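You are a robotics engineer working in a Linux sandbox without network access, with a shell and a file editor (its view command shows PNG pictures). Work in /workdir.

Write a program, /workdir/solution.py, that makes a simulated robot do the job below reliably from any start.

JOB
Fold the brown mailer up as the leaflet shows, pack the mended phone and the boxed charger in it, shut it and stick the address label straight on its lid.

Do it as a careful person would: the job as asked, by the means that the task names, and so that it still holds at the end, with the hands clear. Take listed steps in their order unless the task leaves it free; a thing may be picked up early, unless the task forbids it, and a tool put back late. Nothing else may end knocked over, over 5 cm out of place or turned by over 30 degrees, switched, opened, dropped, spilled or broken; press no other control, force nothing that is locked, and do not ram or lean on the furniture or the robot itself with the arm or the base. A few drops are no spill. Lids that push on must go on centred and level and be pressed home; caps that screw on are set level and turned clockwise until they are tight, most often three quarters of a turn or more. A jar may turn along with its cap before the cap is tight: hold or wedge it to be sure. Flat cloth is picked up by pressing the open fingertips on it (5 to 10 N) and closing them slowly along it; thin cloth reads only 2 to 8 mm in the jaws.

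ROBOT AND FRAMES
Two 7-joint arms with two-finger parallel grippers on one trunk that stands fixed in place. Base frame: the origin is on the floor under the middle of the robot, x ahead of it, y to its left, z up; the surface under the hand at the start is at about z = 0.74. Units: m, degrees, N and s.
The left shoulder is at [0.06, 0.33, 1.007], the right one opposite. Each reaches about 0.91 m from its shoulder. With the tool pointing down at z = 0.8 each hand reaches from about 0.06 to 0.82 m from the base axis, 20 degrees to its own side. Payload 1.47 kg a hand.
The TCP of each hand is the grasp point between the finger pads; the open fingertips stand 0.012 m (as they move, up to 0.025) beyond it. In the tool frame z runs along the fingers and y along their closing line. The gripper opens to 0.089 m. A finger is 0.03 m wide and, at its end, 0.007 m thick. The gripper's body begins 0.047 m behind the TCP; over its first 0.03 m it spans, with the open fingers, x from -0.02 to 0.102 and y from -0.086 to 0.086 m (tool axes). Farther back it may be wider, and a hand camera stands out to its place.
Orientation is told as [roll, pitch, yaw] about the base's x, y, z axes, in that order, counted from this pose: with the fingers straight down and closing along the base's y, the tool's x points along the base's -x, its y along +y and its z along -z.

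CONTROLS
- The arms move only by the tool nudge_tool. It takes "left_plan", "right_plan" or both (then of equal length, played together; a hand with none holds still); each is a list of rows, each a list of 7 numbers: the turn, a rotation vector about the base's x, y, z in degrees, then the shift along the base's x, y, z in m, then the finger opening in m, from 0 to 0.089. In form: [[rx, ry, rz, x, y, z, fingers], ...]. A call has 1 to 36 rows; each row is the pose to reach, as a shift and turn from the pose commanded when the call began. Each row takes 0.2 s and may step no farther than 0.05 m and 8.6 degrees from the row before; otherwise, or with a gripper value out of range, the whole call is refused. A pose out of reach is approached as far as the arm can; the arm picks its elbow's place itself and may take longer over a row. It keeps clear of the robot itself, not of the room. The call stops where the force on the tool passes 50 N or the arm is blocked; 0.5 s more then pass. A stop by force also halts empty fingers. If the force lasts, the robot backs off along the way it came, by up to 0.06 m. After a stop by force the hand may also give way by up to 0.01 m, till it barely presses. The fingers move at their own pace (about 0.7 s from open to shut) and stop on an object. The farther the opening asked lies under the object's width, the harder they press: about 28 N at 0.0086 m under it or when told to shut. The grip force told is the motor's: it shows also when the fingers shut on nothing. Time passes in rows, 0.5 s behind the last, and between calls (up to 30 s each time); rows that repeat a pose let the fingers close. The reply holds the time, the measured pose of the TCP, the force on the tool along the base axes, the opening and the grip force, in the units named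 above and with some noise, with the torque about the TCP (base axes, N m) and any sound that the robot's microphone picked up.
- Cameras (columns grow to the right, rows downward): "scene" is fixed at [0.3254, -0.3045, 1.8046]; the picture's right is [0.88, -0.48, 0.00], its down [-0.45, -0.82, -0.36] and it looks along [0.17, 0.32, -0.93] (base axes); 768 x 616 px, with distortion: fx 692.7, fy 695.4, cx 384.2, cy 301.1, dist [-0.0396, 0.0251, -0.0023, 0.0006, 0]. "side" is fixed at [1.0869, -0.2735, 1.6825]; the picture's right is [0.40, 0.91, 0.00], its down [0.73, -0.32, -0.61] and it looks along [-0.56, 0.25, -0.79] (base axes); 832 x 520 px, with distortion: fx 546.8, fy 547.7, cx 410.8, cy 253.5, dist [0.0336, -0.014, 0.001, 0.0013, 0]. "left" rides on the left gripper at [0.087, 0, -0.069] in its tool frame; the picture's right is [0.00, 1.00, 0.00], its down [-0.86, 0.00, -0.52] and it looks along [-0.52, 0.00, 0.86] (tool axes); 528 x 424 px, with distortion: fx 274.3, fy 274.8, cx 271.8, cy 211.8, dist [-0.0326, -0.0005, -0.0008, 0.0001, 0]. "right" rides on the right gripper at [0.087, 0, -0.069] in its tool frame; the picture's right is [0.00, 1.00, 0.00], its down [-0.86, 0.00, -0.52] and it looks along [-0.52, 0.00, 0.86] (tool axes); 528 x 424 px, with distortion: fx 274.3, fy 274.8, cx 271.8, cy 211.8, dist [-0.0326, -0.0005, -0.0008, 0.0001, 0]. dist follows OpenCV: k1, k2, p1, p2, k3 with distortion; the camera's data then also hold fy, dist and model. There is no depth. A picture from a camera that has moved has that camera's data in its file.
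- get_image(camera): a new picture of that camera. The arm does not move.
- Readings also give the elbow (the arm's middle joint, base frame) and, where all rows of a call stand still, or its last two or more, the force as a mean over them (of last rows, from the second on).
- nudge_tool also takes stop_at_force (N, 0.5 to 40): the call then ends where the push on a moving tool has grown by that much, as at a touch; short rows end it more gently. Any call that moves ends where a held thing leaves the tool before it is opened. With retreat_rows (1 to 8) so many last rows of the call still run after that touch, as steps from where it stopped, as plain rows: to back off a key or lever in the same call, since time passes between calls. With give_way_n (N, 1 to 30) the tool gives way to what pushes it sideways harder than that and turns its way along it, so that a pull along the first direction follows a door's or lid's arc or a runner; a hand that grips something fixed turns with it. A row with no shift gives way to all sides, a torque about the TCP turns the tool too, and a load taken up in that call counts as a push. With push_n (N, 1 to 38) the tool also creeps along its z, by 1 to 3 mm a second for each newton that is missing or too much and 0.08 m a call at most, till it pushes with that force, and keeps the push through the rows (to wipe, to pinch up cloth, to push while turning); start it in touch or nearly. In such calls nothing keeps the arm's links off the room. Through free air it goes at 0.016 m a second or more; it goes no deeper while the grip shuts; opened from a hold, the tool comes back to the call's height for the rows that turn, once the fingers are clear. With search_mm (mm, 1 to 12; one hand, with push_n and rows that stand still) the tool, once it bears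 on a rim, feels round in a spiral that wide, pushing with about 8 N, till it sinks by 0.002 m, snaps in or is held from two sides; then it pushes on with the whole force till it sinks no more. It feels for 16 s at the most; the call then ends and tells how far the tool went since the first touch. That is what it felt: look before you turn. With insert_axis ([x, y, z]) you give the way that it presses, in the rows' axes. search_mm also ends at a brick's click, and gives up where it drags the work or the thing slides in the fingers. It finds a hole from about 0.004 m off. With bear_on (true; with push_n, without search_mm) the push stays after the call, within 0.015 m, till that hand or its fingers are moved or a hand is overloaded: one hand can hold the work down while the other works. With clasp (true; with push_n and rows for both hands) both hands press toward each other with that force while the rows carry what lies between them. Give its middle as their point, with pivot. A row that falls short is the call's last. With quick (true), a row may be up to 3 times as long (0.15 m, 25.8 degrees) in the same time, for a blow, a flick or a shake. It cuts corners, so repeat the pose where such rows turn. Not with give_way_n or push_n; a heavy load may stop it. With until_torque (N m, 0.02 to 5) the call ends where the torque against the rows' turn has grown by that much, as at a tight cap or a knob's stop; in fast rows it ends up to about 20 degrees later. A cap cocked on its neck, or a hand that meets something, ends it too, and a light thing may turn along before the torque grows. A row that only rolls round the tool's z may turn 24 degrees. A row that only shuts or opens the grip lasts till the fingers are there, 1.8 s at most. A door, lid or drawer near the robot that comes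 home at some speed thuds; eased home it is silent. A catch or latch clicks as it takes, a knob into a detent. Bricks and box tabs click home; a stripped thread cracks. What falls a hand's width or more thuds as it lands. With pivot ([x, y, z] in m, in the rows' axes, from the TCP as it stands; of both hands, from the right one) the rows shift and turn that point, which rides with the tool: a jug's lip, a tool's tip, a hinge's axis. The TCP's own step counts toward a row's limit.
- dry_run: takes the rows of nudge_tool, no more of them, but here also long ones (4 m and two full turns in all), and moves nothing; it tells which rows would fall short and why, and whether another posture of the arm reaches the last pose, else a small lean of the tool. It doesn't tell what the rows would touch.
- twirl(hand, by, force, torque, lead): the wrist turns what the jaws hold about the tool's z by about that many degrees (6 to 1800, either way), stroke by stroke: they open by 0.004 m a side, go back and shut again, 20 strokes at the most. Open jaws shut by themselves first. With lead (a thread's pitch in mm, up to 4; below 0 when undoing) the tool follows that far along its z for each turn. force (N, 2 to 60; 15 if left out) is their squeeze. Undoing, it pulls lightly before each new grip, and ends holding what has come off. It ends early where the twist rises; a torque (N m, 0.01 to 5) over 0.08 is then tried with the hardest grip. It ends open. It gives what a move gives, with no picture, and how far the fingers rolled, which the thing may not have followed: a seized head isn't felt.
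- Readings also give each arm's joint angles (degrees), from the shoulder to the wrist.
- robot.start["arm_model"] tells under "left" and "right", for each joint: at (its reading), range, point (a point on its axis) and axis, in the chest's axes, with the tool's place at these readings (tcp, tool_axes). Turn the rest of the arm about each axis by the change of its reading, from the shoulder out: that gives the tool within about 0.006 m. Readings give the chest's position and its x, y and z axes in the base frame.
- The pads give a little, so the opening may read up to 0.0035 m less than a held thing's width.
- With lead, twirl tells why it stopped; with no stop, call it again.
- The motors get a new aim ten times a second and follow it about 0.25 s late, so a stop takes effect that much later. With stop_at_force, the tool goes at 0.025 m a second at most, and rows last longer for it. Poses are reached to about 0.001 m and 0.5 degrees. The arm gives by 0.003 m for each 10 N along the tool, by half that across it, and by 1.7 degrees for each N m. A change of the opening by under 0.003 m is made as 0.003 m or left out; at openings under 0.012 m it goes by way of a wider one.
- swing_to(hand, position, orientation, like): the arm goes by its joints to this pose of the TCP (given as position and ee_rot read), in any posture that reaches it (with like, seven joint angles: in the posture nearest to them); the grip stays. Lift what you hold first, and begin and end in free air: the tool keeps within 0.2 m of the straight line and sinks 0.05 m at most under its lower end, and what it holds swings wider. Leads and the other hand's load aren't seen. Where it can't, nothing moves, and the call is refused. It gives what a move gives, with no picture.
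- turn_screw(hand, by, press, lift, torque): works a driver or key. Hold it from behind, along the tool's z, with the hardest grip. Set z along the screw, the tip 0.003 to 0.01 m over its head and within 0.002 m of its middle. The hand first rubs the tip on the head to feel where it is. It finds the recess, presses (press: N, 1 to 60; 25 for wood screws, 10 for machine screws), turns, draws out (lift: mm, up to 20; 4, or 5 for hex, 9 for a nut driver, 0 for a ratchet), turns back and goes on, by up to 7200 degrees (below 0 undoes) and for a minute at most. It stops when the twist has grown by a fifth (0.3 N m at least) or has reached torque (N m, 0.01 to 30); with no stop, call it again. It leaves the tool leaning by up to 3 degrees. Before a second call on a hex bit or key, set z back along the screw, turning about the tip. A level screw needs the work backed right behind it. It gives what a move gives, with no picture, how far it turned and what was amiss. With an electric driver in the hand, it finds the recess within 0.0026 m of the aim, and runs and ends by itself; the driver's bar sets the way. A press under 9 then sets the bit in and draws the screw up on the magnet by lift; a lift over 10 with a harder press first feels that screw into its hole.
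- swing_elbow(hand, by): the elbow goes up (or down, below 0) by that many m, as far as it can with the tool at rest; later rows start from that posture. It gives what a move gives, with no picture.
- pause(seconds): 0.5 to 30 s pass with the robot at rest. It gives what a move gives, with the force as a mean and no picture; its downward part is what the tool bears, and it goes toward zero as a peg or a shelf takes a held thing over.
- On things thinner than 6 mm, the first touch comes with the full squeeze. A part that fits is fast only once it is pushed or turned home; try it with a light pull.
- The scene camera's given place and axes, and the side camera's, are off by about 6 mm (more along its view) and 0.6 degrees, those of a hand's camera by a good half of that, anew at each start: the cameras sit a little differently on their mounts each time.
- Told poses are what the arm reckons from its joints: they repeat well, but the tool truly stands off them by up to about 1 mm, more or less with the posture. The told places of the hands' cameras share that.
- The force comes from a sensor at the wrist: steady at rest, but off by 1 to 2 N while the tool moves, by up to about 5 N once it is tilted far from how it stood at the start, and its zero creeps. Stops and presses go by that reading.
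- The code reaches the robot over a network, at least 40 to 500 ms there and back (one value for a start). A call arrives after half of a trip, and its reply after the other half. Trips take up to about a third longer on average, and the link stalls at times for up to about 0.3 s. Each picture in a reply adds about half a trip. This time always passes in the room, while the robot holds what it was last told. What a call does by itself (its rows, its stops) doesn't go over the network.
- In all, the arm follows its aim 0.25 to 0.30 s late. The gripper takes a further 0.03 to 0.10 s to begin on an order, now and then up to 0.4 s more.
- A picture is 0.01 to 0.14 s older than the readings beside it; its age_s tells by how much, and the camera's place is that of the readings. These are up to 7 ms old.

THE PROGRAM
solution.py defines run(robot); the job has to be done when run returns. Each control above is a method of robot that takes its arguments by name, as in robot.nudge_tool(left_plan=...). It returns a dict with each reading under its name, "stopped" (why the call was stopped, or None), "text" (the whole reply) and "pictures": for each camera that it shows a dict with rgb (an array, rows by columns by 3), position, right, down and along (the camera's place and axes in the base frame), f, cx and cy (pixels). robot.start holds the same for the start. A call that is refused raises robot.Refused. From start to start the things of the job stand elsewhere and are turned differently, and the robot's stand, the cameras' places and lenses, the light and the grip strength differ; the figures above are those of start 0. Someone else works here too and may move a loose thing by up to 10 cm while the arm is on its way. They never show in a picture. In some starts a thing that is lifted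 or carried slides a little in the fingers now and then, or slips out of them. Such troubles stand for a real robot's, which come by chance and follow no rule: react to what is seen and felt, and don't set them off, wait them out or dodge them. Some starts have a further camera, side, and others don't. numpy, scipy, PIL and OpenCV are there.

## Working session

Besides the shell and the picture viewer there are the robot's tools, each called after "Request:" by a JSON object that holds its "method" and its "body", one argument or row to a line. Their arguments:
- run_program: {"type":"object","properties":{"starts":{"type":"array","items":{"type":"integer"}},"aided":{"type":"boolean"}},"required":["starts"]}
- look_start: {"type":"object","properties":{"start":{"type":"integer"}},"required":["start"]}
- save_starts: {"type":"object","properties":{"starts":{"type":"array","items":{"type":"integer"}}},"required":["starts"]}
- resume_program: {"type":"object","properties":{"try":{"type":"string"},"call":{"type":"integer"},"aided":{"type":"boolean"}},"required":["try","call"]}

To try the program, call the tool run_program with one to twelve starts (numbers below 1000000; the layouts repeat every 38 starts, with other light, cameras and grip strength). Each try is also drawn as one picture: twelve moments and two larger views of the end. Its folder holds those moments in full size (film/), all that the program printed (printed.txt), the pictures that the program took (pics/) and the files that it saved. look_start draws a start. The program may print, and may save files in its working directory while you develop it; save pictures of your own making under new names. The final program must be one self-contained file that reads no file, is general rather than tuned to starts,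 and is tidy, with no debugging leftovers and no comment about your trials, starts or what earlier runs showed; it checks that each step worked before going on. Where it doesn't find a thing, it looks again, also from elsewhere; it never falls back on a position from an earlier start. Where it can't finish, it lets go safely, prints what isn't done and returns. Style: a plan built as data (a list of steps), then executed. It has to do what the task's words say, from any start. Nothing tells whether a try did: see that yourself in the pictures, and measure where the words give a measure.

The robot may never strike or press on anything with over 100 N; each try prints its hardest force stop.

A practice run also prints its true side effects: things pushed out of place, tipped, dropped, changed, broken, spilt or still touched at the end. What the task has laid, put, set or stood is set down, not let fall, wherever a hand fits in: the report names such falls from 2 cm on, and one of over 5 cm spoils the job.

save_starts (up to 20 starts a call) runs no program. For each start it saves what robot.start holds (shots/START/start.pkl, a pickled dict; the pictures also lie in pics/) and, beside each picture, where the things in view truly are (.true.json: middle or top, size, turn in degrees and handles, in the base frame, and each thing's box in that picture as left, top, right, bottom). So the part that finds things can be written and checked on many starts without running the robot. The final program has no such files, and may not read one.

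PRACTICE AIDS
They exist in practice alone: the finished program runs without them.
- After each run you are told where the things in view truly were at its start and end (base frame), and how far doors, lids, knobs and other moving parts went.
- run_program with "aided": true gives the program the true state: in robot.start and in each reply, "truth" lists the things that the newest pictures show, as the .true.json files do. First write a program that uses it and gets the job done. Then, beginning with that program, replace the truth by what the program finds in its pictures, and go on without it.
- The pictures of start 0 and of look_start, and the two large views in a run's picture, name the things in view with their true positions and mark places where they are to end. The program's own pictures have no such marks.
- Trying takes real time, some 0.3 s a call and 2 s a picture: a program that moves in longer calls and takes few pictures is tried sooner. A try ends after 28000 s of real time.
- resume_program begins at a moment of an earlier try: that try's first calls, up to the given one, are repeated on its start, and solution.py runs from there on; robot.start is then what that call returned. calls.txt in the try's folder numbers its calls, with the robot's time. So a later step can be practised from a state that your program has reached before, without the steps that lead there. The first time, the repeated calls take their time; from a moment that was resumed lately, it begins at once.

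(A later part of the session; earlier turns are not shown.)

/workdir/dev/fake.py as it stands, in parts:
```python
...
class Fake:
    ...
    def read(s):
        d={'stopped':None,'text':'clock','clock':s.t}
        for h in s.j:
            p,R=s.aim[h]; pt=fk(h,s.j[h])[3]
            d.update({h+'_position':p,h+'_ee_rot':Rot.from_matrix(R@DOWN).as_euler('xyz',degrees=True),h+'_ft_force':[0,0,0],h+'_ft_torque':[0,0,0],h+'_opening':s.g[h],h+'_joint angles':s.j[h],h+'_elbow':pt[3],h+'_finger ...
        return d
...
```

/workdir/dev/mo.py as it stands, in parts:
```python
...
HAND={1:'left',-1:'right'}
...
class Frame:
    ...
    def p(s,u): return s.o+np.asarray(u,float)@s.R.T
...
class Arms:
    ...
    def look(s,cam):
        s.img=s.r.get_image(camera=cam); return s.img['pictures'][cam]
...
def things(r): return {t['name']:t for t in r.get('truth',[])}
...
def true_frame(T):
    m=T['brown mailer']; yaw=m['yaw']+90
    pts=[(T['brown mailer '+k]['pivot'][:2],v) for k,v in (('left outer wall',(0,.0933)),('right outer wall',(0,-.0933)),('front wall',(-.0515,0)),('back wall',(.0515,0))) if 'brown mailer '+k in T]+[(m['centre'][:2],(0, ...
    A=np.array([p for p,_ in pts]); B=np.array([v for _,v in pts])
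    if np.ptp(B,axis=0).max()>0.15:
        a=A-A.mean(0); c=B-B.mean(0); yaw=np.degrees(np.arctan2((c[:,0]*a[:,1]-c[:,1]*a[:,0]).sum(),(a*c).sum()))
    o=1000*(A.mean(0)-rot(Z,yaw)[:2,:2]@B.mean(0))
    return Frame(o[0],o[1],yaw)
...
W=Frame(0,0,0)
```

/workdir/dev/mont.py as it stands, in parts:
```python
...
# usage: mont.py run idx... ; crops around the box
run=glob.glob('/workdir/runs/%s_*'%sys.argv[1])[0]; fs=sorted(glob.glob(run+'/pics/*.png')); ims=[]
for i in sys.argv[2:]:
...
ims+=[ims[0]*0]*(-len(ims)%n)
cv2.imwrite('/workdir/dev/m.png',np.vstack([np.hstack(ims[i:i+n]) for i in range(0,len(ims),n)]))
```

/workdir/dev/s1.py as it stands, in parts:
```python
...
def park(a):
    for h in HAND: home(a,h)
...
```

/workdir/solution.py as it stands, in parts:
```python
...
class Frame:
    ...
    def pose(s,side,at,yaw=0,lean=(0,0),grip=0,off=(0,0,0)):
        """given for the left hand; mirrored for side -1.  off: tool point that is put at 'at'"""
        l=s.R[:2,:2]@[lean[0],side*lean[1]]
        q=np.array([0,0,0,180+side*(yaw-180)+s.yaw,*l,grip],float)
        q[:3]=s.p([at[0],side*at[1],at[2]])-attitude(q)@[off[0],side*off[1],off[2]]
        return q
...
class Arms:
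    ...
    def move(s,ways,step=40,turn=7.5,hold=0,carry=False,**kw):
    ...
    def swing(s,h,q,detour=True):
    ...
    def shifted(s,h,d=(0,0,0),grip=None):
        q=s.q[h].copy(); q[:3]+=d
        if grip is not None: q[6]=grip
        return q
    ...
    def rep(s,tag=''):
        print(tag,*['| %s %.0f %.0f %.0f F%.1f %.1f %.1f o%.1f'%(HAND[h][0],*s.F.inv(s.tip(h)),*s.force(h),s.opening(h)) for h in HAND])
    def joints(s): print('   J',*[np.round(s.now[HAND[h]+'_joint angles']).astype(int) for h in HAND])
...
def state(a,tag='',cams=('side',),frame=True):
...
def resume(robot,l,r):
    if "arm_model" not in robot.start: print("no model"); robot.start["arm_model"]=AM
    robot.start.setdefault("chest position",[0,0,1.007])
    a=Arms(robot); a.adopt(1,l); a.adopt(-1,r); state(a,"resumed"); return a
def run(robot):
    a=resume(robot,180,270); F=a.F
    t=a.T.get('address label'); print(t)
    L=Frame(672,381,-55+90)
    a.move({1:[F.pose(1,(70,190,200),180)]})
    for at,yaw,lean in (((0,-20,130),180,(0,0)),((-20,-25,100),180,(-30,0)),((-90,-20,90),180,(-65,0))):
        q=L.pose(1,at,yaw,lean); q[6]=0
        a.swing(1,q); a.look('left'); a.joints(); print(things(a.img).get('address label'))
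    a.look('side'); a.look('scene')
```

```bash
cd /workdir; cat >> dev/s3.py <<'E'
def label(a,L):
    F=a.F
    def st(tag,cams=('side',)):
        a.rep(tag); state(a,'',cams,frame=False); t=a.T.get('address label'); print('    ',t and {k:v for k,v in t.items() if k not in('name','box')},a.T.get('brown mailer lid',{}).get('now'))
    P=lambda G,u,z,g,v=20:G.pose(1,(u,v,z),270,(-50,0),g,off=(0,-g/2,0))
    a.move({1:[a.shifted(1,(-20,0,50),0)]}); a.swing(1,P(L,-60,120,0)); a.joints()
    a.move({1:[P(L,-50,62,30),P(L,-14,62,30)]},step=15,hold=1); st('under')
    a.move({1:[P(L,-14,72,24),P(L,-14,80,14)]},step=4,hold=1); st('raised')
    a.move({1:[P(L,-14,80,0)]},hold=4); st('pinched')
    a.move({1:[P(L,-22,92,0),P(L,-45,125,0)]},step=5,hold=1); st('off')
    a.swing(1,P(F,-10,130,0)); a.joints(); st('over')
    a.move({-1:[F.pose(-1,(40,150,130),180,(0,45))]}); st('seen',('right','side'))
    a.move({1:[P(F,-4,92,0)]},step=10,hold=1); st('near',('right',))
    a.move({1:[P(F,-4,86,0),P(F,-8,78,0),P(F,-11.5,69,0)]},step=3,hold=1); st('laid',('right','side'))
    R=lambda u,v,z:F.pose(-1,(u,v,z),180,(0,45),0,off=(0,-6.5,0))
    a.move({-1:[R(15,25,85),R(15,25,68)]},hold=1); a.move({-1:[R(15,25,54)]},step=3,hold=1); st('pressed',('right','side'))
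    a.move({1:[P(F,-11.5,69,20)]},hold=2); st('open',('right',))
    a.move({1:[P(F,-30,70,20),P(F,-70,100,20)]},step=4,hold=1); st('out',('right','side'))
    a.move({-1:[R(15,25,90),R(30,140,130)]},step=15,hold=1); st('free',('right','side'))
E
cat > dev/x.py <<'E'
def run(robot):
    a=resume(robot,180,270); a.F=Frame(507,-1,1); a.q[1][6]=0
    label(a,Frame(672,381,-55+90))
E
dev/mk; python3 - <<'E'
G={}; exec(open('/workdir/solution.py').read(),G)
print(G['attitude'](G['W'].pose(1,(0,0,0),270,(-50,0))).round(2), G['attitude'](G['W'].pose(-1,(0,0,0),180,(0,45))).round(2))
E
tail -4 runs/080_start5/calls.txt
```

```text
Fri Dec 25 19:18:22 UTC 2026
[[ 0.    0.64  0.77]
 [ 1.   -0.    0.  ]
 [ 0.    0.77 -0.64]] [[ 1.   -0.    0.  ]
 [-0.   -0.71  0.71]
 [-0.   -0.71 -0.71]]
315 484.0 s swing_to
316 484.1 s get_image
317 484.1 s get_image
318 484.2 s get_image
```

Request:
{"method": "resume_program", "body": {
  "try": "080_start5",
  "call": 318,
  "aided": true
}}

```text
start 5: the program ran to its end; ended at 523 s after 33 calls; force stops 0; side effects: none; picture: runs/081_start5/film.png
truly, at the start (base frame, m): brown mailer middle [0.543, 0.072, 0.741], turned -89.0 degrees; mended phone middle [0.687, -0.282, 0.754], turned 139.0 degrees; brown mailer inside top [0.547, 0.072, 0.743], turned -89.0 degrees; boxed charger middle [0.764, -0.194, 0.756], turned 139.0 degrees; address label middle [0.672, 0.381, 0.815], turned -55.0 degrees; brown mailer left front ear middle [0.461, 0.183, 0.741], turned to -0.0 degrees (shut 90.0, open 0.0); brown mailer front wall middle [0.461, 0.071, 0.741], turned to 0.0 degrees (shut 90.0, open 0.0); brown mailer left outer wall middle [0.541, 0.196, 0.741], turned to -0.0 degrees (shut 90.0, open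 0.0); brown mailer left wall top middle [0.541, 0.229, 0.741], turned to -0.0 degrees (shut 90.0, open 0.0); brown mailer left inner wall middle [0.54, 0.262, 0.741], turned to -0.0 degrees (shut 90.0, open 0.0); brown mailer left back ear middle [0.622, 0.185, 0.741], turned to 0.0 degrees (shut 90.0, open 0.0); brown mailer right front ear middle [0.463, -0.042, 0.741], turned to -0.0 degrees (shut 90.0, open 0.0); brown mailer back wall middle [0.625, 0.073, 0.741], turned to -0.0 degrees (shut 90.0, open 0.0); brown mailer right outer wall middle [0.544, -0.052, 0.741], turned to -0.0 degrees (shut 90.0, open 0.0); brown mailer right wall top middle [0.544, -0.086, 0.741], turned to -0.0 degrees (shut 90.0, open 0.0); brown mailer left lid wing middle [0.704, 0.178, 0.741], turned to 0.0 degrees (shut 90.0, open 0.0)
truly, at the end (base frame, m): brown mailer middle [0.508, -0.001, 0.741], turned -89.0 degrees; address label middle [0.51, -0.001, 0.802], turned -89.0 degrees; brown mailer front wall middle [0.456, -0.002, 0.772], turned to 89.2 degrees (shut 90.0, open 0.0); brown mailer tuck flap middle [0.459, -0.002, 0.771], turned to 88.1 degrees (shut 90.0, open 0.0); brown mailer lid middle [0.508, -0.001, 0.8], turned to 91.5 degrees (shut 90.0, open 0.0); brown mailer right wall top middle [0.509, -0.091, 0.802], turned to 92.3 degrees (shut 90.0, open 0.0); brown mailer left wall top middle [0.506, 0.09, 0.802], turned to 92.2 degrees (shut 90.0, open 0.0); brown mailer left lid wing middle [0.508, 0.08, 0.778], turned to 93.0 degrees (shut 90.0, open 0.0); brown mailer right outer wall middle [0.509, -0.094, 0.772], turned to 89.6 degrees (shut 90.0, open 0.0); brown mailer right lid wing middle [0.511, -0.081, 0.778], turned to 93.2 degrees (shut 90.0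, open 0.0); brown mailer right inner wall middle [0.509, -0.087, 0.773], turned to 87.0 degrees (shut 90.0, open 0.0); brown mailer left inner wall middle [0.506, 0.086, 0.773], turned to 87.2 degrees (shut 90.0, open 0.0); brown mailer left outer wall middle [0.506, 0.093, 0.772], turned to 89.6 degrees (shut 90.0, open 0.0); brown mailer back wall middle [0.559, 0.0, 0.772], turned to 91.2 degrees (shut 90.0, open 0.0); yellow job board middle [0.723, -0.241, 0.743], turned 139.0 degrees
truly, parts that move: brown mailer left front ear turns from 90 (shut) to 0 (open) degrees: -0 at the start, -0 to -0 on the way, -0 at the end; brown mailer front wall turns from 90 (shut) to 0 (open) degrees: 0 at the start, 0 to 89.3 on the way, 89.2 at the end; brown mailer left outer wall turns from 90 (shut) to 0 (open) degrees: -0 at the start, -0 to 89.6 on the way, 89.6 at the end; brown mailer left wall top turns from 90 (shut) to 0 (open) degrees: -0 at the start, -0 to 92.2 on the way, 92.2 at the end; brown mailer left inner wall turns from 90 (shut) to 0 (open) degrees: -0 at the start, -0 to 87.2 on the way, 87.2 at the end; brown mailer left back ear turns from 90 (shut) to 0 (open) degrees: 0 at the start, 0 to 0 on the way, 0 at the end; brown mailer right front ear turns from 90 (shut) to 0 (open) degrees: -0 at the start, -0 to -0 on the way, -0 at the end; brown mailer back wall turns from 90 (shut) to 0 (open) degrees: -0 at the start, -0 to 91.2 on the way, 91.2 at the end
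.672, 0.381, 0.815], 'size': [0.089, 0.046, 0.0], 'yaw': -55.0, 'tilt': 0, 'foot_top_z': [0.815, 0.816]} 91.4
raised | l 153 390 85 F-0.2 0.3 -0.1 o14.0 | r 0 -170 170 F-0.1 0.3 0.1 o68.3
     {'centre': [0.673, 0.381, 0.82], 'size': [0.089, 0.046, 0.0], 'yaw': -55.0, 'tilt': 0, 'foot_top_z': [0.815, 0.826]} 91.4
pinched | l 150 388 80 F-0.1 0.4 0.1 o0.3 | r 0 -170 170 F0.0 0.3 0.0 o68.3
     {'centre': [0.674, 0.381, 0.82], 'size': [0.089, 0.046, 0.0], 'yaw': -55.0, 'tilt': 2, 'foot_top_z': [0.814, 0.825]} 91.4
off | l 124 371 124 F-0.3 0.2 -0.1 o0.3 | r 0 -170 170 F0.0 0.7 -0.1 o68.3
     {'centre': [0.646, 0.363, 0.857], 'size': [0.089, 0.046, 0.0], 'yaw': -55.0, 'tilt': 29, 'foot_top_z': [0.844, 0.87]} 91.4
  swing l 1.8s [  41    6    4  135  -91   34 -146] off4 err0.4 zmin118 lidzone 6 elb0.33 
   J [  41    6    4  135  -91   34 -146] [ 38   4 -19 119   2  57 108]
over | l -10 20 130 F-0.3 0.5 0.1 o0.3 | r -0 -171 170 F0.0 0.3 0.2 o68.3
     {'centre': [0.509, -0.001, 0.859], 'size': [0.089, 0.046, 0.0], 'yaw': -89.0, 'tilt': 41, 'foot_top_z': [0.844, 0.875]} 91.4
seen | l -10 20 130 F-0.3 0.3 0.2 o0.3 | r 40 -150 130 F0.0 0.7 0.3 o0.0
     {'centre': [0.509, -0.001, 0.859], 'size': [0.089, 0.046, 0.0], 'yaw': -89.0, 'tilt': 41, 'foot_top_z': [0.844, 0.875]} 91.4
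near | l -4 21 92 F-0.1 0.2 0.1 o0.3 | r 40 -150 130 F0.0 0.4 0.1 o0.0
     {'centre': [0.515, 0.0, 0.822], 'size': [0.089, 0.046, 0.0], 'yaw': -89.0, 'tilt': 42, 'foot_top_z': [0.806, 0.838]} 91.4
laid | l -11 20 69 F-0.3 0.3 0.3 o0.3 | r 40 -150 130 F0.1 0.5 0.2 o0.0
     {'centre': [0.51, -0.001, 0.808], 'size': [0.089, 0.046, 0.0], 'yaw': -89.0, 'tilt': 6, 'foot_top_z': [0.802, 0.814]} 91.4
pressed | l -11 20 68 F1.0 0.3 -3.0 o0.3 | r 16 -20 67 F-5.4 -1.7 15.0 o0.0
     {'centre': [0.511, -0.001, 0.808], 'size': [0.089, 0.046, 0.0], 'yaw': -89.0, 'tilt': 3, 'foot_top_z': [0.802, 0.813]} 91.5
open | l -5 20 77 F-0.3 0.2 0.0 o19.9 | r 16 -20 67 F-5.4 -1.6 14.7 o0.0
     {'centre': [0.511, -0.001, 0.808], 'size': [0.089, 0.046, 0.0], 'yaw': -89.0, 'tilt': 3, 'foot_top_z': [0.802, 0.814]} 91.5
out | l -64 20 108 F-0.2 0.3 0.3 o19.9 | r 16 -20 67 F-4.7 -1.4 14.4 o0.0
     {'centre': [0.51, -0.001, 0.803], 'size': [0.089, 0.046, 0.0], 'yaw': -89.0, 'tilt': 3, 'foot_top_z': [0.802, 0.804]} 91.5
free | l -63 20 108 F-0.2 0.3 0.3 o19.9 | r 30 -136 135 F0.2 0.5 0.0 o0.0
     {'centre': [0.51, -0.001, 0.802], 'size': [0.089, 0.046, 0.0], 'yaw': -89.0, 'tilt': 3, 'foot_top_z': [0.801, 0.803]} 91.5
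```

```bash
cd /workdir; cat > dev/mm.py <<'E'
import sys,glob,cv2,numpy as np
# usage: mm.py run pattern [idx...] ; plain montage of pictures
run=glob.glob('/workdir/runs/%s_*'%sys.argv[1])[0]; fs=sorted(glob.glob(run+'/pics/*%s*.png'%sys.argv[2])); fs=[fs[int(i)] for i in sys.argv[3:]] or fs
ims=[]
for f in fs:
    im=cv2.resize(cv2.imread(f),(528,424)); cv2.putText(im,f.split('/')[-1],(5,20),0,0.6,(0,255,255),2); ims.append(im)
n=3 if len(ims)!=4 and len(ims)>2 else 2
ims+=[ims[0]*0]*(-len(ims)%n)
cv2.imwrite('/workdir/dev/m.png',np.vstack([np.hstack(ims[i:i+n]) for i in range(0,len(ims),n)]))
E
python3 dev/mm.py 081 right 0 2 3 4 5 6
```

```text
(no output)
```

View /workdir/dev/m.png

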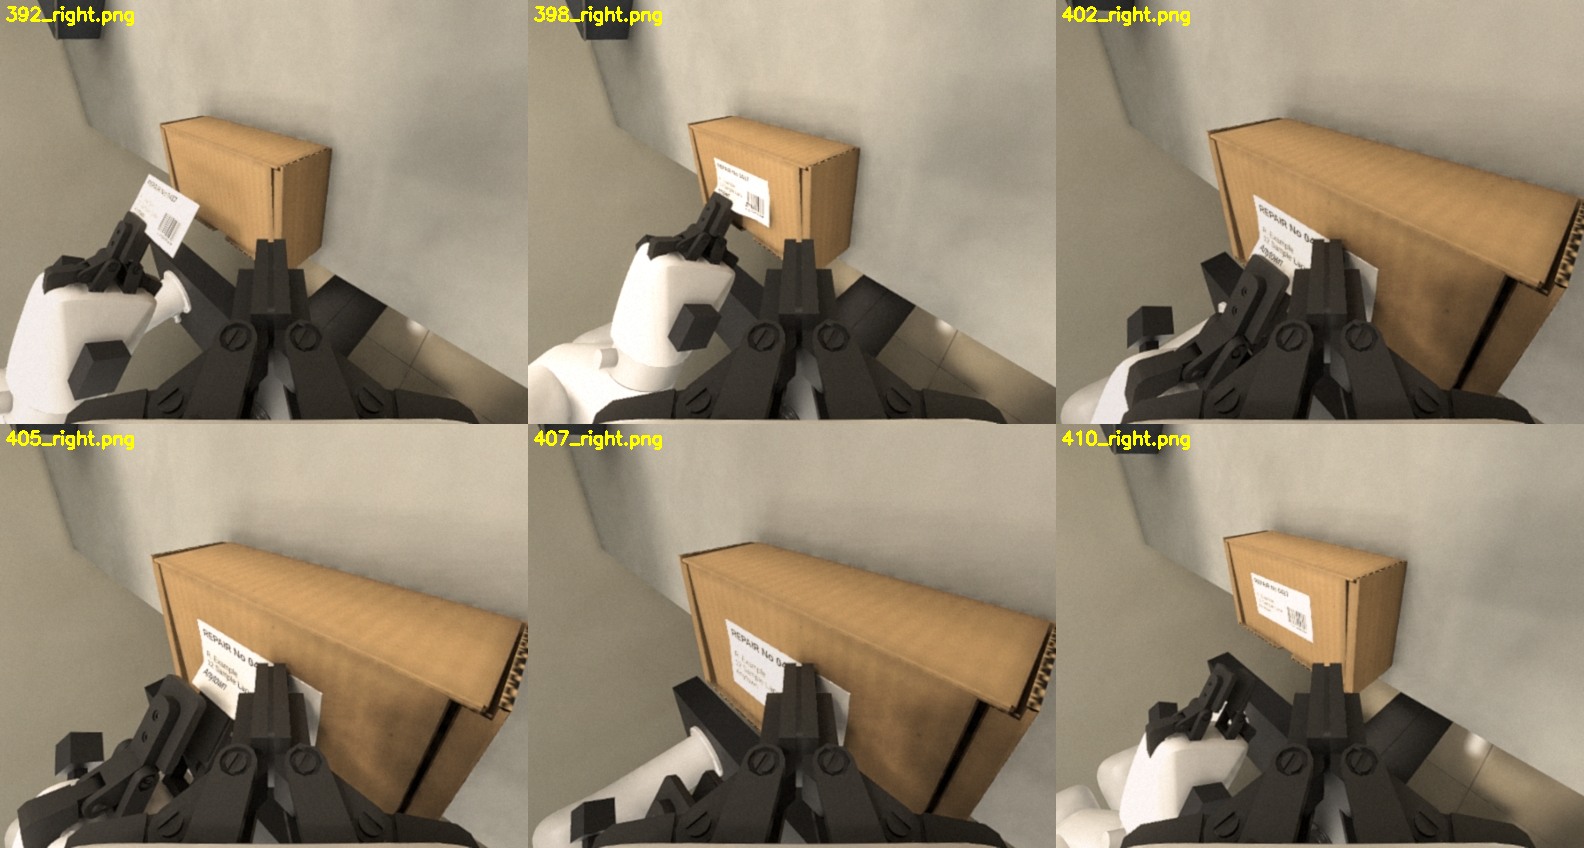

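```bash
cd /workdir
cp /tmp/lab.py dev/labik.py
cat > dev/x.py <<'E'
import pickle
def run(robot):
    a=Arms(robot); D=[]
    def grab(cams):
        T={}; P={}
        for c in cams:
            try: P[c]=a.look(c); T.update(things(a.img))
            except robot.Refused: pass
        D.append(dict(pics=P,truth=T,now={k:v for k,v in a.now.items() if k not in('pictures','truth')}))
    t0=time.time(); park(a); grab(('scene','side','left','right')); F=true_frame(D[0]['truth']); c=F.p((50,0,0))
    a.move({h:[W.pose(h,(min(c[0],600),h*c[1]+170,220),270)] for h in HAND},hold=1); grab(('left','right'))
    a.move({h:[W.pose(h,(min(c[0]+70,640),h*c[1]+130,190),180)] for h in HAND},hold=1); grab(('left','right'))
    a.move({h:[W.pose(h,(min(c[0]-60,600),h*c[1]+150,190),75)] for h in HAND},hold=1); grab(('left','right'))
    pickle.dump(D,open('data.pkl','wb')); print(time.time()-t0,a.now['clock'],a.look('left').keys())
E
dev/mk
```

```text
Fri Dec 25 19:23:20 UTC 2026
```

Request:
{"method": "run_program", "body": {
  "starts": [21,17,0,13,34,9],
  "aided": true
}}

```text
start 21: the program ran to its end; ended at 20 s after 16 calls; force stops 0; side effects: none; picture: runs/082_start21/film.png
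truly, at the start (base frame, m): brown mailer middle [0.427, 0.02, 0.741], turned -94.0 degrees; mended phone middle [0.54, -0.405, 0.754], turned -141.0 degrees; brown mailer inside top [0.431, 0.019, 0.743], turned -94.0 degrees; boxed charger middle [0.467, -0.314, 0.756], turned -141.0 degrees; address label middle [0.484, 0.349, 0.815], turned -126.0 degrees; brown mailer left outer wall middle [0.437, 0.143, 0.741], turned to -0.0 degrees (shut 90.0, open 0.0); brown mailer left wall top middle [0.439, 0.177, 0.741], turned to -0.0 degrees (shut 90.0, open 0.0); brown mailer left inner wall middle [0.442, 0.21, 0.741], turned to -0.0 degrees (shut 90.0, open 0.0); brown mailer left front ear middle [0.355, 0.138, 0.741], turned to -0.0 degrees (shut 90.0, open 0.0); brown mailer left back ear middle [0.516, 0.126, 0.741], turned to 0.0 degrees (shut 90.0, open 0.0); label feeder middle [0.533, 0.314, 0.777], turned -126.0 degrees; brown mailer front wall middle [0.346, 0.026, 0.741], turned to 0.0 degrees (shut 90.0, open 0.0); brown mailer back wall middle [0.509, 0.013, 0.741], turned to -0.0 degrees (shut 90.0, open 0.0); brown mailer left lid wing middle [0.597, 0.112, 0.741], turned to 0.0 degrees (shut 90.0, open 0.0); brown mailer lid middle [0.59, 0.008, 0.741], turned to -0.0 degrees (shut 90.0, open 0.0); brown mailer right inner wall middle [0.413, -0.171, 0.741], turned to -0.0 degrees (shut 90.0, open 0.0)
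truly, at the end (base frame, m): brown mailer middle [0.427, 0.02, 0.741], turned -94.0 degrees; mended phone middle [0.54, -0.405, 0.754], turned -141.0 degrees; brown mailer inside top [0.431, 0.019, 0.743], turned -94.0 degrees; boxed charger middle [0.467, -0.314, 0.756], turned -141.0 degrees; address label middle [0.484, 0.349, 0.815], turned -126.0 degrees; brown mailer right wall top middle [0.416, -0.138, 0.741], turned to -0.0 degrees (shut 90.0, open 0.0); brown mailer right outer wall middle [0.418, -0.104, 0.741], turned to -0.0 degrees (shut 90.0, open 0.0); brown mailer left wall top middle [0.439, 0.177, 0.741], turned to -0.0 degrees (shut 90.0, open 0.0); brown mailer left outer wall middle [0.437, 0.143, 0.741], turned to -0.0 degrees (shut 90.0, open 0.0); brown mailer right inner wall middle [0.413, -0.171, 0.741], turned to -0.0 degrees (shut 90.0, open 0.0); brown mailer left inner wall middle [0.442, 0.21, 0.741], turned to -0.0 degrees (shut 90.0, open 0.0); brown mailer left front ear middle [0.355, 0.138, 0.741], turned to -0.0 degrees (shut 90.0, open 0.0); brown mailer right back ear middle [0.5, -0.099, 0.741], turned to 0.0 degrees (shut 90.0, open 0.0); brown mailer right front ear middle [0.339, -0.087, 0.741], turned to -0.0 degrees (shut 90.0, open 0.0); brown mailer left back ear middle [0.516, 0.126, 0.741], turned to 0.0 degrees (shut 90.0, open 0.0); label feeder middle [0.533, 0.314, 0.777], turned -126.0 degrees
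truly, parts that move: brown mailer left outer wall turns from 90 (shut) to 0 (open) degrees: -0 at the start, -0 to -0 on the way, -0 at the end; brown mailer left wall top turns from 90 (shut) to 0 (open) degrees: -0 at the start, -0 to -0 on the way, -0 at the end; brown mailer left inner wall turns from 90 (shut) to 0 (open) degrees: -0 at the start, -0 to -0 on the way, -0 at the end; brown mailer left front ear turns from 90 (shut) to 0 (open) degrees: -0 at the start, -0 to -0 on the way, -0 at the end; brown mailer left back ear turns from 90 (shut) to 0 (open) degrees: 0 at the start, 0 to 0 on the way, 0 at the end; brown mailer front wall turns from 90 (shut) to 0 (open) degrees: 0 at the start, 0 to 0 on the way, 0 at the end; brown mailer back wall turns from 90 (shut) to 0 (open) degrees: -0 at the start, -0 to -0 on the way, -0 at the end; brown mailer left lid wing turns from 90 (shut) to 0 (open) degrees: 0 at the start, 0 to 0 on the way, 0 at the end
  swing l 4.1s [ 14 -17   1 132   0  65  15] off1 err0.6 zmin218 lidzone 0 elb0.35 
  swing r 3.8s [ 15 -17   0 132   0  65  15] off0 err0.3 zmin218 lidzone 0 elb0.49 
42.95997881889343 19.2 dict_keys(['position', 'right', 'down', 'along', 'f', 'cx', 'cy', 'fy', 'dist', 'model', 'age_s', 'rgb'])

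start 17: the program ran to its end; ended at 23 s after 16 calls; force stops 0; side effects: none; picture: runs/082_start17/film.png
truly, at the start (base frame, m): brown mailer middle [0.605, 0.068, 0.741], turned -66.0 degrees; mended phone middle [0.646, -0.332, 0.754], turned 97.0 degrees; brown mailer inside top [0.609, 0.07, 0.743], turned -66.0 degrees; boxed charger middle [0.762, -0.318, 0.756], turned 97.0 degrees; address label middle [0.67, 0.39, 0.815], turned -103.0 degrees; brown mailer left front ear middle [0.486, 0.138, 0.741], turned to -0.0 degrees (shut 90.0, open 0.0); brown mailer left inner wall middle [0.527, 0.242, 0.741], turned to -0.0 degrees (shut 90.0, open 0.0); brown mailer left wall top middle [0.541, 0.212, 0.741], turned to -0.0 degrees (shut 90.0, open 0.0); brown mailer left outer wall middle [0.555, 0.181, 0.741], turned to -0.0 degrees (shut 90.0, open 0.0); brown mailer front wall middle [0.531, 0.035, 0.741], turned to 0.0 degrees (shut 90.0, open 0.0); brown mailer left back ear middle [0.633, 0.203, 0.741], turned to 0.0 degrees (shut 90.0, open 0.0); brown mailer right front ear middle [0.578, -0.068, 0.741], turned to -0.0 degrees (shut 90.0, open 0.0); brown mailer back wall middle [0.68, 0.101, 0.741], turned to -0.0 degrees (shut 90.0, open 0.0); brown mailer left lid wing middle [0.711, 0.229, 0.741], turned to 0.0 degrees (shut 90.0, open 0.0); brown mailer right wall top middle [0.67, -0.076, 0.741], turned to -0.0 degrees (shut 90.0, open 0.0); brown mailer right inner wall middle [0.683, -0.106, 0.741], turned to -0.0 degrees (shut 90.0, open 0.0)
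truly, at the end (base frame, m): brown mailer middle [0.605, 0.068, 0.741], turned -66.0 degrees; mended phone middle [0.646, -0.332, 0.754], turned 97.0 degrees; brown mailer inside top [0.609, 0.07, 0.743], turned -66.0 degrees; boxed charger middle [0.762, -0.318, 0.756], turned 97.0 degrees; address label middle [0.67, 0.39, 0.815], turned -103.0 degrees; brown mailer right front ear middle [0.578, -0.068, 0.741], turned to -0.0 degrees (shut 90.0, open 0.0); brown mailer left back ear middle [0.633, 0.203, 0.741], turned to 0.0 degrees (shut 90.0, open 0.0); brown mailer left wall top middle [0.541, 0.212, 0.741], turned to -0.0 degrees (shut 90.0, open 0.0); brown mailer left inner wall middle [0.527, 0.242, 0.741], turned to -0.0 degrees (shut 90.0, open 0.0); brown mailer left outer wall middle [0.555, 0.181, 0.741], turned to -0.0 degrees (shut 90.0, open 0.0); brown mailer right outer wall middle [0.656, -0.045, 0.741], turned to -0.0 degrees (shut 90.0, open 0.0); brown mailer right wall top middle [0.67, -0.076, 0.741], turned to -0.0 degrees (shut 90.0, open 0.0); brown mailer right inner wall middle [0.683, -0.106, 0.741], turned to -0.0 degrees (shut 90.0, open 0.0); brown mailer front wall middle [0.531, 0.035, 0.741], turned to 0.0 degrees (shut 90.0, open 0.0); brown mailer left lid wing middle [0.711, 0.229, 0.741], turned to 0.0 degrees (shut 90.0, open 0.0); brown mailer left front ear middle [0.486, 0.138, 0.741], turned to -0.0 degrees (shut 90.0, open 0.0)
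truly, parts that move: brown mailer left front ear turns from 90 (shut) to 0 (open) degrees: -0 at the start, -0 to -0 on the way, -0 at the end; brown mailer left inner wall turns from 90 (shut) to 0 (open) degrees: -0 at the start, -0 to -0 on the way, -0 at the end; brown mailer left wall top turns from 90 (shut) to 0 (open) degrees: -0 at the start, -0 to -0 on the way, -0 at the end; brown mailer left outer wall turns from 90 (shut) to 0 (open) degrees: -0 at the start, -0 to -0 on the way, -0 at the end; brown mailer front wall turns from 90 (shut) to 0 (open) degrees: 0 at the start, 0 to 0 on the way, 0 at the end; brown mailer left back ear turns from 90 (shut) to 0 (open) degrees: 0 at the start, 0 to 0 on the way, 0 at the end; brown mailer right front ear turns from 90 (shut) to 0 (open) degrees: -0 at the start, -0 to -0 on the way, -0 at the end; brown mailer back wall turns from 90 (shut) to 0 (open) degrees: -0 at the start, -0 to -0 on the way, -0 at the end
  swing l 4.2s [ 13 -17   2 132   1  65  15] off2 err0.4 zmin218 lidzone 0 elb0.38 
  swing r 4.1s [ 15 -17   0 132   0  65  15] off0 err0.6 zmin218 lidzone 0 elb0.44 
50.88279938697815 21.8 dict_keys(['position', 'right', 'down', 'along', 'f', 'cx', 'cy', 'fy', 'dist', 'model', 'age_s', 'rgb'])

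start 0: the program ran to its end; ended at 20 s after 16 calls; force stops 0; side effects: none; picture: runs/082_start0/film.png
truly, at the start (base frame, m): brown mailer middle [0.498, 0.043, 0.741], turned -123.0 degrees; mended phone middle [0.64, -0.377, 0.754], turned -178.0 degrees; brown mailer inside top [0.501, 0.041, 0.743], turned -123.0 degrees; boxed charger middle [0.636, -0.26, 0.756], turned -178.0 degrees; address label middle [0.502, 0.331, 0.815], turned -96.0 degrees; brown mailer left front ear middle [0.492, 0.181, 0.741], turned to -0.0 degrees (shut 90.0, open 0.0); brown mailer right inner wall middle [0.394, -0.117, 0.741], turned to -0.0 degrees (shut 90.0, open 0.0); brown mailer front wall middle [0.429, 0.088, 0.741], turned to 0.0 degrees (shut 90.0, open 0.0); brown mailer right wall top middle [0.412, -0.089, 0.741], turned to -0.0 degrees (shut 90.0, open 0.0); brown mailer right back ear middle [0.504, -0.095, 0.741], turned to 0.0 degrees (shut 90.0, open 0.0); brown mailer right outer wall middle [0.43, -0.061, 0.741], turned to -0.0 degrees (shut 90.0, open 0.0); brown mailer left outer wall middle [0.565, 0.147, 0.741], turned to -0.0 degrees (shut 90.0, open 0.0); label feeder middle [0.562, 0.324, 0.777], turned -96.0 degrees; brown mailer left wall top middle [0.584, 0.175, 0.741], turned to -0.0 degrees (shut 90.0, open 0.0); brown mailer right lid wing middle [0.577, -0.133, 0.741], turned to 0.0 degrees (shut 90.0, open 0.0); brown mailer left inner wall middle [0.602, 0.203, 0.741], turned to -0.0 degrees (shut 90.0, open 0.0)
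truly, at the end (base frame, m): brown mailer middle [0.498, 0.043, 0.741], turned -123.0 degrees; mended phone middle [0.64, -0.377, 0.754], turned -178.0 degrees; brown mailer inside top [0.501, 0.041, 0.743], turned -123.0 degrees; boxed charger middle [0.636, -0.26, 0.756], turned -178.0 degrees; address label middle [0.502, 0.331, 0.815], turned -96.0 degrees; brown mailer left front ear middle [0.492, 0.181, 0.741], turned to -0.0 degrees (shut 90.0, open 0.0); brown mailer right back ear middle [0.504, -0.095, 0.741], turned to 0.0 degrees (shut 90.0, open 0.0); brown mailer right wall top middle [0.412, -0.089, 0.741], turned to -0.0 degrees (shut 90.0, open 0.0); brown mailer right inner wall middle [0.394, -0.117, 0.741], turned to -0.0 degrees (shut 90.0, open 0.0); brown mailer left outer wall middle [0.565, 0.147, 0.741], turned to -0.0 degrees (shut 90.0, open 0.0); brown mailer right outer wall middle [0.43, -0.061, 0.741], turned to -0.0 degrees (shut 90.0, open 0.0); brown mailer front wall middle [0.429, 0.088, 0.741], turned to 0.0 degrees (shut 90.0, open 0.0); brown mailer right lid wing middle [0.577, -0.133, 0.741], turned to 0.0 degrees (shut 90.0, open 0.0); brown mailer left wall top middle [0.584, 0.175, 0.741], turned to -0.0 degrees (shut 90.0, open 0.0); brown mailer left inner wall middle [0.602, 0.203, 0.741], turned to -0.0 degrees (shut 90.0, open 0.0); label feeder middle [0.562, 0.324, 0.777], turned -96.0 degrees
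truly, parts that move: brown mailer left front ear turns from 90 (shut) to 0 (open) degrees: -0 at the start, -0 to -0 on the way, -0 at the end; brown mailer right inner wall turns from 90 (shut) to 0 (open) degrees: -0 at the start, -0 to -0 on the way, -0 at the end; brown mailer front wall turns from 90 (shut) to 0 (open) degrees: 0 at the start, 0 to 0 on the way, 0 at the end; brown mailer right wall top turns from 90 (shut) to 0 (open) degrees: -0 at the start, -0 to -0 on the way, -0 at the end; brown mailer right back ear turns from 90 (shut) to 0 (open) degrees: 0 at the start, 0 to 0 on the way, 0 at the end; brown mailer right outer wall turns from 90 (shut) to 0 (open) degrees: -0 at the start, -0 to -0 on the way, -0 at the end; brown mailer left outer wall turns from 90 (shut) to 0 (open) degrees: -0 at the start, -0 to -0 on the way, -0 at the end; brown mailer left wall top turns from 90 (shut) to 0 (open) degrees: -0 at the start, -0 to -0 on the way, -0 at the end
  swing l 4.1s [ 14 -17   1 132   0  65  15] off2 err0.8 zmin218 lidzone 0 elb0.35 
  swing r 3.9s [ 16 -17  -1 132   0  65  15] off1 err0.3 zmin219 lidzone 0 elb0.46 
44.21887421607971 19.6 dict_keys(['position', 'right', 'down', 'along', 'f', 'cx', 'cy', 'fy', 'dist', 'model', 'age_s', 'rgb'])

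start 13: the program ran to its end; ended at 22 s after 16 calls; force stops 0; side effects: none; picture: runs/082_start13/film.png
truly, at the start (base frame, m): brown mailer middle [0.539, 0.048, 0.741], turned -111.0 degrees; mended phone middle [0.773, -0.333, 0.754], turned -76.0 degrees; brown mailer inside top [0.542, 0.046, 0.743], turned -111.0 degrees; boxed charger middle [0.66, -0.362, 0.756], turned -76.0 degrees; address label middle [0.601, 0.309, 0.815], turned -74.0 degrees; yellow job board middle [0.72, -0.347, 0.743], turned -76.0 degrees; brown mailer right lid wing middle [0.652, -0.109, 0.741], turned to 0.0 degrees (shut 90.0, open 0.0); brown mailer front wall middle [0.463, 0.077, 0.741], turned to 0.0 degrees (shut 90.0, open 0.0); brown mailer left front ear middle [0.505, 0.182, 0.741], turned to -0.0 degrees (shut 90.0, open 0.0); brown mailer right back ear middle [0.572, -0.087, 0.741], turned to 0.0 degrees (shut 90.0, open 0.0); brown mailer right inner wall middle [0.469, -0.13, 0.741], turned to -0.0 degrees (shut 90.0, open 0.0); brown mailer right wall top middle [0.481, -0.099, 0.741], turned to -0.0 degrees (shut 90.0, open 0.0); brown mailer left outer wall middle [0.584, 0.163, 0.741], turned to -0.0 degrees (shut 90.0, open 0.0); brown mailer right front ear middle [0.422, -0.028, 0.741], turned to -0.0 degrees (shut 90.0, open 0.0); brown mailer right outer wall middle [0.493, -0.068, 0.741], turned to -0.0 degrees (shut 90.0, open 0.0); brown mailer left wall top middle [0.596, 0.195, 0.741], turned to -0.0 degrees (shut 90.0, open 0.0)
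truly, at the end (base frame, m): brown mailer middle [0.539, 0.048, 0.741], turned -111.0 degrees; mended phone middle [0.773, -0.333, 0.754], turned -76.0 degrees; brown mailer inside top [0.542, 0.046, 0.743], turned -111.0 degrees; boxed charger middle [0.66, -0.362, 0.756], turned -76.0 degrees; address label middle [0.601, 0.309, 0.815], turned -74.0 degrees; brown mailer left front ear middle [0.505, 0.182, 0.741], turned to -0.0 degrees (shut 90.0, open 0.0); brown mailer right wall top middle [0.481, -0.099, 0.741], turned to -0.0 degrees (shut 90.0, open 0.0); brown mailer right inner wall middle [0.469, -0.13, 0.741], turned to -0.0 degrees (shut 90.0, open 0.0); brown mailer right back ear middle [0.572, -0.087, 0.741], turned to 0.0 degrees (shut 90.0, open 0.0); brown mailer left outer wall middle [0.584, 0.163, 0.741], turned to -0.0 degrees (shut 90.0, open 0.0); brown mailer right outer wall middle [0.493, -0.068, 0.741], turned to -0.0 degrees (shut 90.0, open 0.0); brown mailer left wall top middle [0.596, 0.195, 0.741], turned to -0.0 degrees (shut 90.0, open 0.0); brown mailer left inner wall middle [0.608, 0.225, 0.741], turned to -0.0 degrees (shut 90.0, open 0.0); brown mailer front wall middle [0.463, 0.077, 0.741], turned to 0.0 degrees (shut 90.0, open 0.0); brown mailer right lid wing middle [0.652, -0.109, 0.741], turned to 0.0 degrees (shut 90.0, open 0.0); brown mailer right front ear middle [0.422, -0.028, 0.741], turned to -0.0 degrees (shut 90.0, open 0.0)
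truly, parts that move: brown mailer right lid wing turns from 90 (shut) to 0 (open) degrees: 0 at the start, 0 to 0 on the way, 0 at the end; brown mailer front wall turns from 90 (shut) to 0 (open) degrees: 0 at the start, 0 to 0 on the way, 0 at the end; brown mailer left front ear turns from 90 (shut) to 0 (open) degrees: -0 at the start, -0 to -0 on the way, -0 at the end; brown mailer right back ear turns from 90 (shut) to 0 (open) degrees: 0 at the start, 0 to 0 on the way, 0 at the end; brown mailer right inner wall turns from 90 (shut) to 0 (open) degrees: -0 at the start, -0 to -0 on the way, -0 at the end; brown mailer right wall top turns from 90 (shut) to 0 (open) degrees: -0 at the start, -0 to -0 on the way, -0 at the end; brown mailer left outer wall turns from 90 (shut) to 0 (open) degrees: -0 at the start, -0 to -0 on the way, -0 at the end; brown mailer right front ear turns from 90 (shut) to 0 (open) degrees: -0 at the start, -0 to -0 on the way, -0 at the end
  swing l 4.1s [ 16 -17  -1 132   0  65  16] off1 err0.6 zmin219 lidzone 0 elb0.34 
  swing r 4.0s [ 14 -17   1 132   0  65  15] off1 err0.5 zmin159 lidzone 2 elb0.46 
48.599546670913696 20.7 dict_keys(['position', 'right', 'down', 'along', 'f', 'cx', 'cy', 'fy', 'dist', 'model', 'age_s', 'rgb'])

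start 34: the program ran to its end; ended at 19 s after 16 calls; force stops 0; side effects: none; picture: runs/082_start34/film.png
truly, at the start (base frame, m): brown mailer middle [0.473, -0.09, 0.741], turned -114.0 degrees; mended phone middle [0.372, -0.377, 0.754], turned -12.0 degrees; brown mailer inside top [0.477, -0.092, 0.743], turned -114.0 degrees; boxed charger middle [0.347, -0.491, 0.756], turned -12.0 degrees; address label middle [0.38, 0.245, 0.815], turned -71.0 degrees; brown mailer left front ear middle [0.444, 0.045, 0.741], turned to -0.0 degrees (shut 90.0, open 0.0); brown mailer left outer wall middle [0.523, 0.024, 0.741], turned to -0.0 degrees (shut 90.0, open 0.0); brown mailer front wall middle [0.398, -0.057, 0.741], turned to 0.0 degrees (shut 90.0, open 0.0); brown mailer left wall top middle [0.536, 0.055, 0.741], turned to -0.0 degrees (shut 90.0, open 0.0); brown mailer left inner wall middle [0.549, 0.085, 0.741], turned to -0.0 degrees (shut 90.0, open 0.0); brown mailer left back ear middle [0.592, -0.019, 0.741], turned to 0.0 degrees (shut 90.0, open 0.0); brown mailer back wall middle [0.548, -0.123, 0.741], turned to -0.0 degrees (shut 90.0, open 0.0); yellow job board middle [0.36, -0.431, 0.743], turned -12.0 degrees; brown mailer right front ear middle [0.354, -0.161, 0.741], turned to -0.0 degrees (shut 90.0, open 0.0); brown mailer right outer wall middle [0.424, -0.204, 0.741], turned to -0.0 degrees (shut 90.0, open 0.0); brown mailer left lid wing middle [0.664, -0.059, 0.741], turned to 0.0 degrees (shut 90.0, open 0.0)
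truly, at the end (base frame, m): brown mailer middle [0.473, -0.09, 0.741], turned -114.0 degrees; mended phone middle [0.372, -0.377, 0.754], turned -12.0 degrees; brown mailer inside top [0.477, -0.092, 0.743], turned -114.0 degrees; boxed charger middle [0.347, -0.491, 0.756], turned -12.0 degrees; address label middle [0.38, 0.245, 0.815], turned -71.0 degrees; brown mailer left front ear middle [0.444, 0.045, 0.741], turned to -0.0 degrees (shut 90.0, open 0.0); brown mailer right wall top middle [0.41, -0.235, 0.741], turned to -0.0 degrees (shut 90.0, open 0.0); brown mailer right back ear middle [0.502, -0.225, 0.741], turned to 0.0 degrees (shut 90.0, open 0.0); brown mailer right inner wall middle [0.397, -0.265, 0.741], turned to -0.0 degrees (shut 90.0, open 0.0); brown mailer left outer wall middle [0.523, 0.024, 0.741], turned to -0.0 degrees (shut 90.0, open 0.0); brown mailer right outer wall middle [0.424, -0.204, 0.741], turned to -0.0 degrees (shut 90.0, open 0.0); brown mailer left wall top middle [0.536, 0.055, 0.741], turned to -0.0 degrees (shut 90.0, open 0.0); brown mailer left inner wall middle [0.549, 0.085, 0.741], turned to -0.0 degrees (shut 90.0, open 0.0); brown mailer front wall middle [0.398, -0.057, 0.741], turned to 0.0 degrees (shut 90.0, open 0.0); brown mailer right lid wing middle [0.58, -0.251, 0.741], turned to 0.0 degrees (shut 90.0, open 0.0); brown mailer right front ear middle [0.354, -0.161, 0.741], turned to -0.0 degrees (shut 90.0, open 0.0)
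truly, parts that move: brown mailer left front ear turns from 90 (shut) to 0 (open) degrees: -0 at the start, -0 to -0 on the way, -0 at the end; brown mailer left outer wall turns from 90 (shut) to 0 (open) degrees: -0 at the start, -0 to -0 on the way, -0 at the end; brown mailer front wall turns from 90 (shut) to 0 (open) degrees: 0 at the start, 0 to 0 on the way, 0 at the end; brown mailer left wall top turns from 90 (shut) to 0 (open) degrees: -0 at the start, -0 to -0 on the way, -0 at the end; brown mailer left inner wall turns from 90 (shut) to 0 (open) degrees: -0 at the start, -0 to -0 on the way, -0 at the end; brown mailer left back ear turns from 90 (shut) to 0 (open) degrees: 0 at the start, 0 to 0 on the way, 0 at the end; brown mailer back wall turns from 90 (shut) to 0 (open) degrees: -0 at the start, -0 to -0 on the way, -0 at the end; brown mailer right front ear turns from 90 (shut) to 0 (open) degrees: -0 at the start, -0 to -0 on the way, -0 at the end
  swing l 3.8s [ 12 -17   3 132   1  65  14] off3 err0.4 zmin218 lidzone 0 elb0.34 
  swing r 3.5s [ 14 -17   1 132   0  65  15] off1 err0.6 zmin218 lidzone 0 elb0.34 
44.717941999435425 18.5 dict_keys(['position', 'right', 'down', 'along', 'f', 'cx', 'cy', 'fy', 'dist', 'model', 'age_s', 'rgb'])

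start 9: the program ran to its end; ended at 21 s after 16 calls; force stops 0; side effects: none; picture: runs/082_start9/film.png
truly, at the start (base frame, m): brown mailer middle [0.434, 0.051, 0.741], turned -116.0 degrees; mended phone middle [0.481, -0.378, 0.754], turned 155.0 degrees; brown mailer inside top [0.438, 0.049, 0.743], turned -116.0 degrees; boxed charger middle [0.53, -0.271, 0.756], turned 155.0 degrees; address label middle [0.431, 0.402, 0.815], turned -108.0 degrees; yellow job board middle [0.504, -0.328, 0.743], turned 155.0 degrees; brown mailer left outer wall middle [0.488, 0.163, 0.741], turned to -0.0 degrees (shut 90.0, open 0.0); brown mailer left front ear middle [0.41, 0.187, 0.741], turned to -0.0 degrees (shut 90.0, open 0.0); brown mailer left wall top middle [0.502, 0.193, 0.741], turned to -0.0 degrees (shut 90.0, open 0.0); brown mailer front wall middle [0.36, 0.086, 0.741], turned to 0.0 degrees (shut 90.0, open 0.0); brown mailer left inner wall middle [0.517, 0.223, 0.741], turned to -0.0 degrees (shut 90.0, open 0.0); brown mailer left back ear middle [0.555, 0.117, 0.741], turned to 0.0 degrees (shut 90.0, open 0.0); brown mailer right lid wing middle [0.535, -0.114, 0.741], turned to 0.0 degrees (shut 90.0, open 0.0); brown mailer back wall middle [0.508, 0.015, 0.741], turned to -0.0 degrees (shut 90.0, open 0.0); brown mailer right back ear middle [0.458, -0.085, 0.741], turned to 0.0 degrees (shut 90.0, open 0.0); brown mailer left lid wing middle [0.626, 0.074, 0.741], turned to 0.0 degrees (shut 90.0, open 0.0)
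truly, at the end (base frame, m): brown mailer middle [0.434, 0.051, 0.741], turned -116.0 degrees; mended phone middle [0.481, -0.378, 0.754], turned 155.0 degrees; brown mailer inside top [0.438, 0.049, 0.743], turned -116.0 degrees; boxed charger middle [0.53, -0.271, 0.756], turned 155.0 degrees; address label middle [0.431, 0.402, 0.815], turned -108.0 degrees; brown mailer left front ear middle [0.41, 0.187, 0.741], turned to -0.0 degrees (shut 90.0, open 0.0); brown mailer right back ear middle [0.458, -0.085, 0.741], turned to 0.0 degrees (shut 90.0, open 0.0); brown mailer right wall top middle [0.366, -0.091, 0.741], turned to -0.0 degrees (shut 90.0, open 0.0); brown mailer right inner wall middle [0.351, -0.121, 0.741], turned to -0.0 degrees (shut 90.0, open 0.0); brown mailer right outer wall middle [0.38, -0.061, 0.741], turned to -0.0 degrees (shut 90.0, open 0.0); brown mailer left outer wall middle [0.488, 0.163, 0.741], turned to -0.0 degrees (shut 90.0, open 0.0); brown mailer left wall top middle [0.502, 0.193, 0.741], turned to -0.0 degrees (shut 90.0, open 0.0); brown mailer left inner wall middle [0.517, 0.223, 0.741], turned to -0.0 degrees (shut 90.0, open 0.0); brown mailer front wall middle [0.36, 0.086, 0.741], turned to 0.0 degrees (shut 90.0, open 0.0); brown mailer right lid wing middle [0.535, -0.114, 0.741], turned to 0.0 degrees (shut 90.0, open 0.0); brown mailer right front ear middle [0.313, -0.016, 0.741], turned to -0.0 degrees (shut 90.0, open 0.0)
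truly, parts that move: brown mailer left outer wall turns from 90 (shut) to 0 (open) degrees: -0 at the start, -0 to -0 on the way, -0 at the end; brown mailer left front ear turns from 90 (shut) to 0 (open) degrees: -0 at the start, -0 to -0 on the way, -0 at the end; brown mailer left wall top turns from 90 (shut) to 0 (open) degrees: -0 at the start, -0 to -0 on the way, -0 at the end; brown mailer front wall turns from 90 (shut) to 0 (open) degrees: 0 at the start, 0 to 0 on the way, 0 at the end; brown mailer left inner wall turns from 90 (shut) to 0 (open) degrees: -0 at the start, -0 to -0 on the way, -0 at the end; brown mailer left back ear turns from 90 (shut) to 0 (open) degrees: 0 at the start, 0 to 0 on the way, 0 at the end; brown mailer right lid wing turns from 90 (shut) to 0 (open) degrees: 0 at the start, 0 to 0 on the way, 0 at the end; brown mailer back wall turns from 90 (shut) to 0 (open) degrees: -0 at the start, -0 to -0 on the way, -0 at the end
  swing l 4.1s [ 15 -17   0 132   0  65  15] off0 err0.3 zmin219 lidzone 0 elb0.34 
  swing r 4.1s [ 14 -17   1 132   0  65  15] off1 err0.2 zmin218 lidzone 0 elb0.45 
44.089447259902954 20.3 dict_keys(['position', 'right', 'down', 'along', 'f', 'cx', 'cy', 'fy', 'dist', 'model', 'age_s', 'rgb'])
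```

```bash
cd /workdir; for d in runs/08[2-7]*; do ls -l --time-style=full-iso $d/solution.py $d/data.pkl $d/film.png | awk '{print $7,$9}' | cut -c1-8,19- | tr '\n' ' '; echo; done
```

```text
19:24:53 runs/082_start0/data.pkl 00:00:00 runs/082_start0/film.png 19:24:08 runs/082_start0/solution.py 
19:25:39 runs/082_start13/data.pkl 00:00:00 runs/082_start13/film.png 19:24:50 runs/082_start13/solution.py 
19:25:46 runs/082_start17/data.pkl 00:00:00 runs/082_start17/film.png 19:24:54 runs/082_start17/solution.py 
19:24:50 runs/082_start21/data.pkl 00:00:00 runs/082_start21/film.png 19:24:06 runs/082_start21/solution.py 
19:24:54 runs/082_start34/data.pkl 00:00:00 runs/082_start34/film.png 19:24:09 runs/082_start34/solution.py 
19:24:54 runs/082_start9/data.pkl 00:00:00 runs/082_start9/film.png 19:24:09 runs/082_start9/solution.py 
```

```bash
cd /workdir; python3 - <<'E'
import pickle,cv2,numpy as np
rows=[]
for s in (21,17,0,13,34,9):
    D=pickle.load(open(f'runs/082_start{s}/data.pkl','rb'))
    ims=[D[0]['pics']['scene'],D[0]['pics'].get('side',D[0]['pics']['scene']),D[0]['pics']['left'],D[1]['pics']['left'],D[2]['pics']['right'],D[3]['pics']['right']]
    rows.append(np.hstack([cv2.resize(p['rgb'][:,:,::-1],(330,265),interpolation=cv2.INTER_AREA) for p in ims]))
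cv2.imwrite('dev/m.png',np.vstack(rows))
print(D[0]['truth']['brown mailer left inner wall'],D[0]['now'].keys())
E
```

```text
{'name': 'brown mailer left inner wall', 'centre': [0.517, 0.223, 0.741], 'handles': [[0.526, 0.243, 0.741]], 'moves': 'turns', 'axis': [0.9, -0.43, 0.0], 'pivot': [0.504, 0.196, 0.741], 'now': -0.0, 'shut_open': [90.0, 0.0]} dict_keys(['stopped', 'text', 'clock', 'left_position', 'left_ee_rot', 'left_ft_force', 'left_ft_torque', 'left_opening', 'left_finger_force', 'left_joint angles', 'left_elbow', 'right_position', 'right_ee_rot', 'right_ft_force', 'right_ft_torque', 'right_opening', 'right_finger_force', 'right_joint angles', 'right_elbow', 'chest position', 'chest axes'])
```

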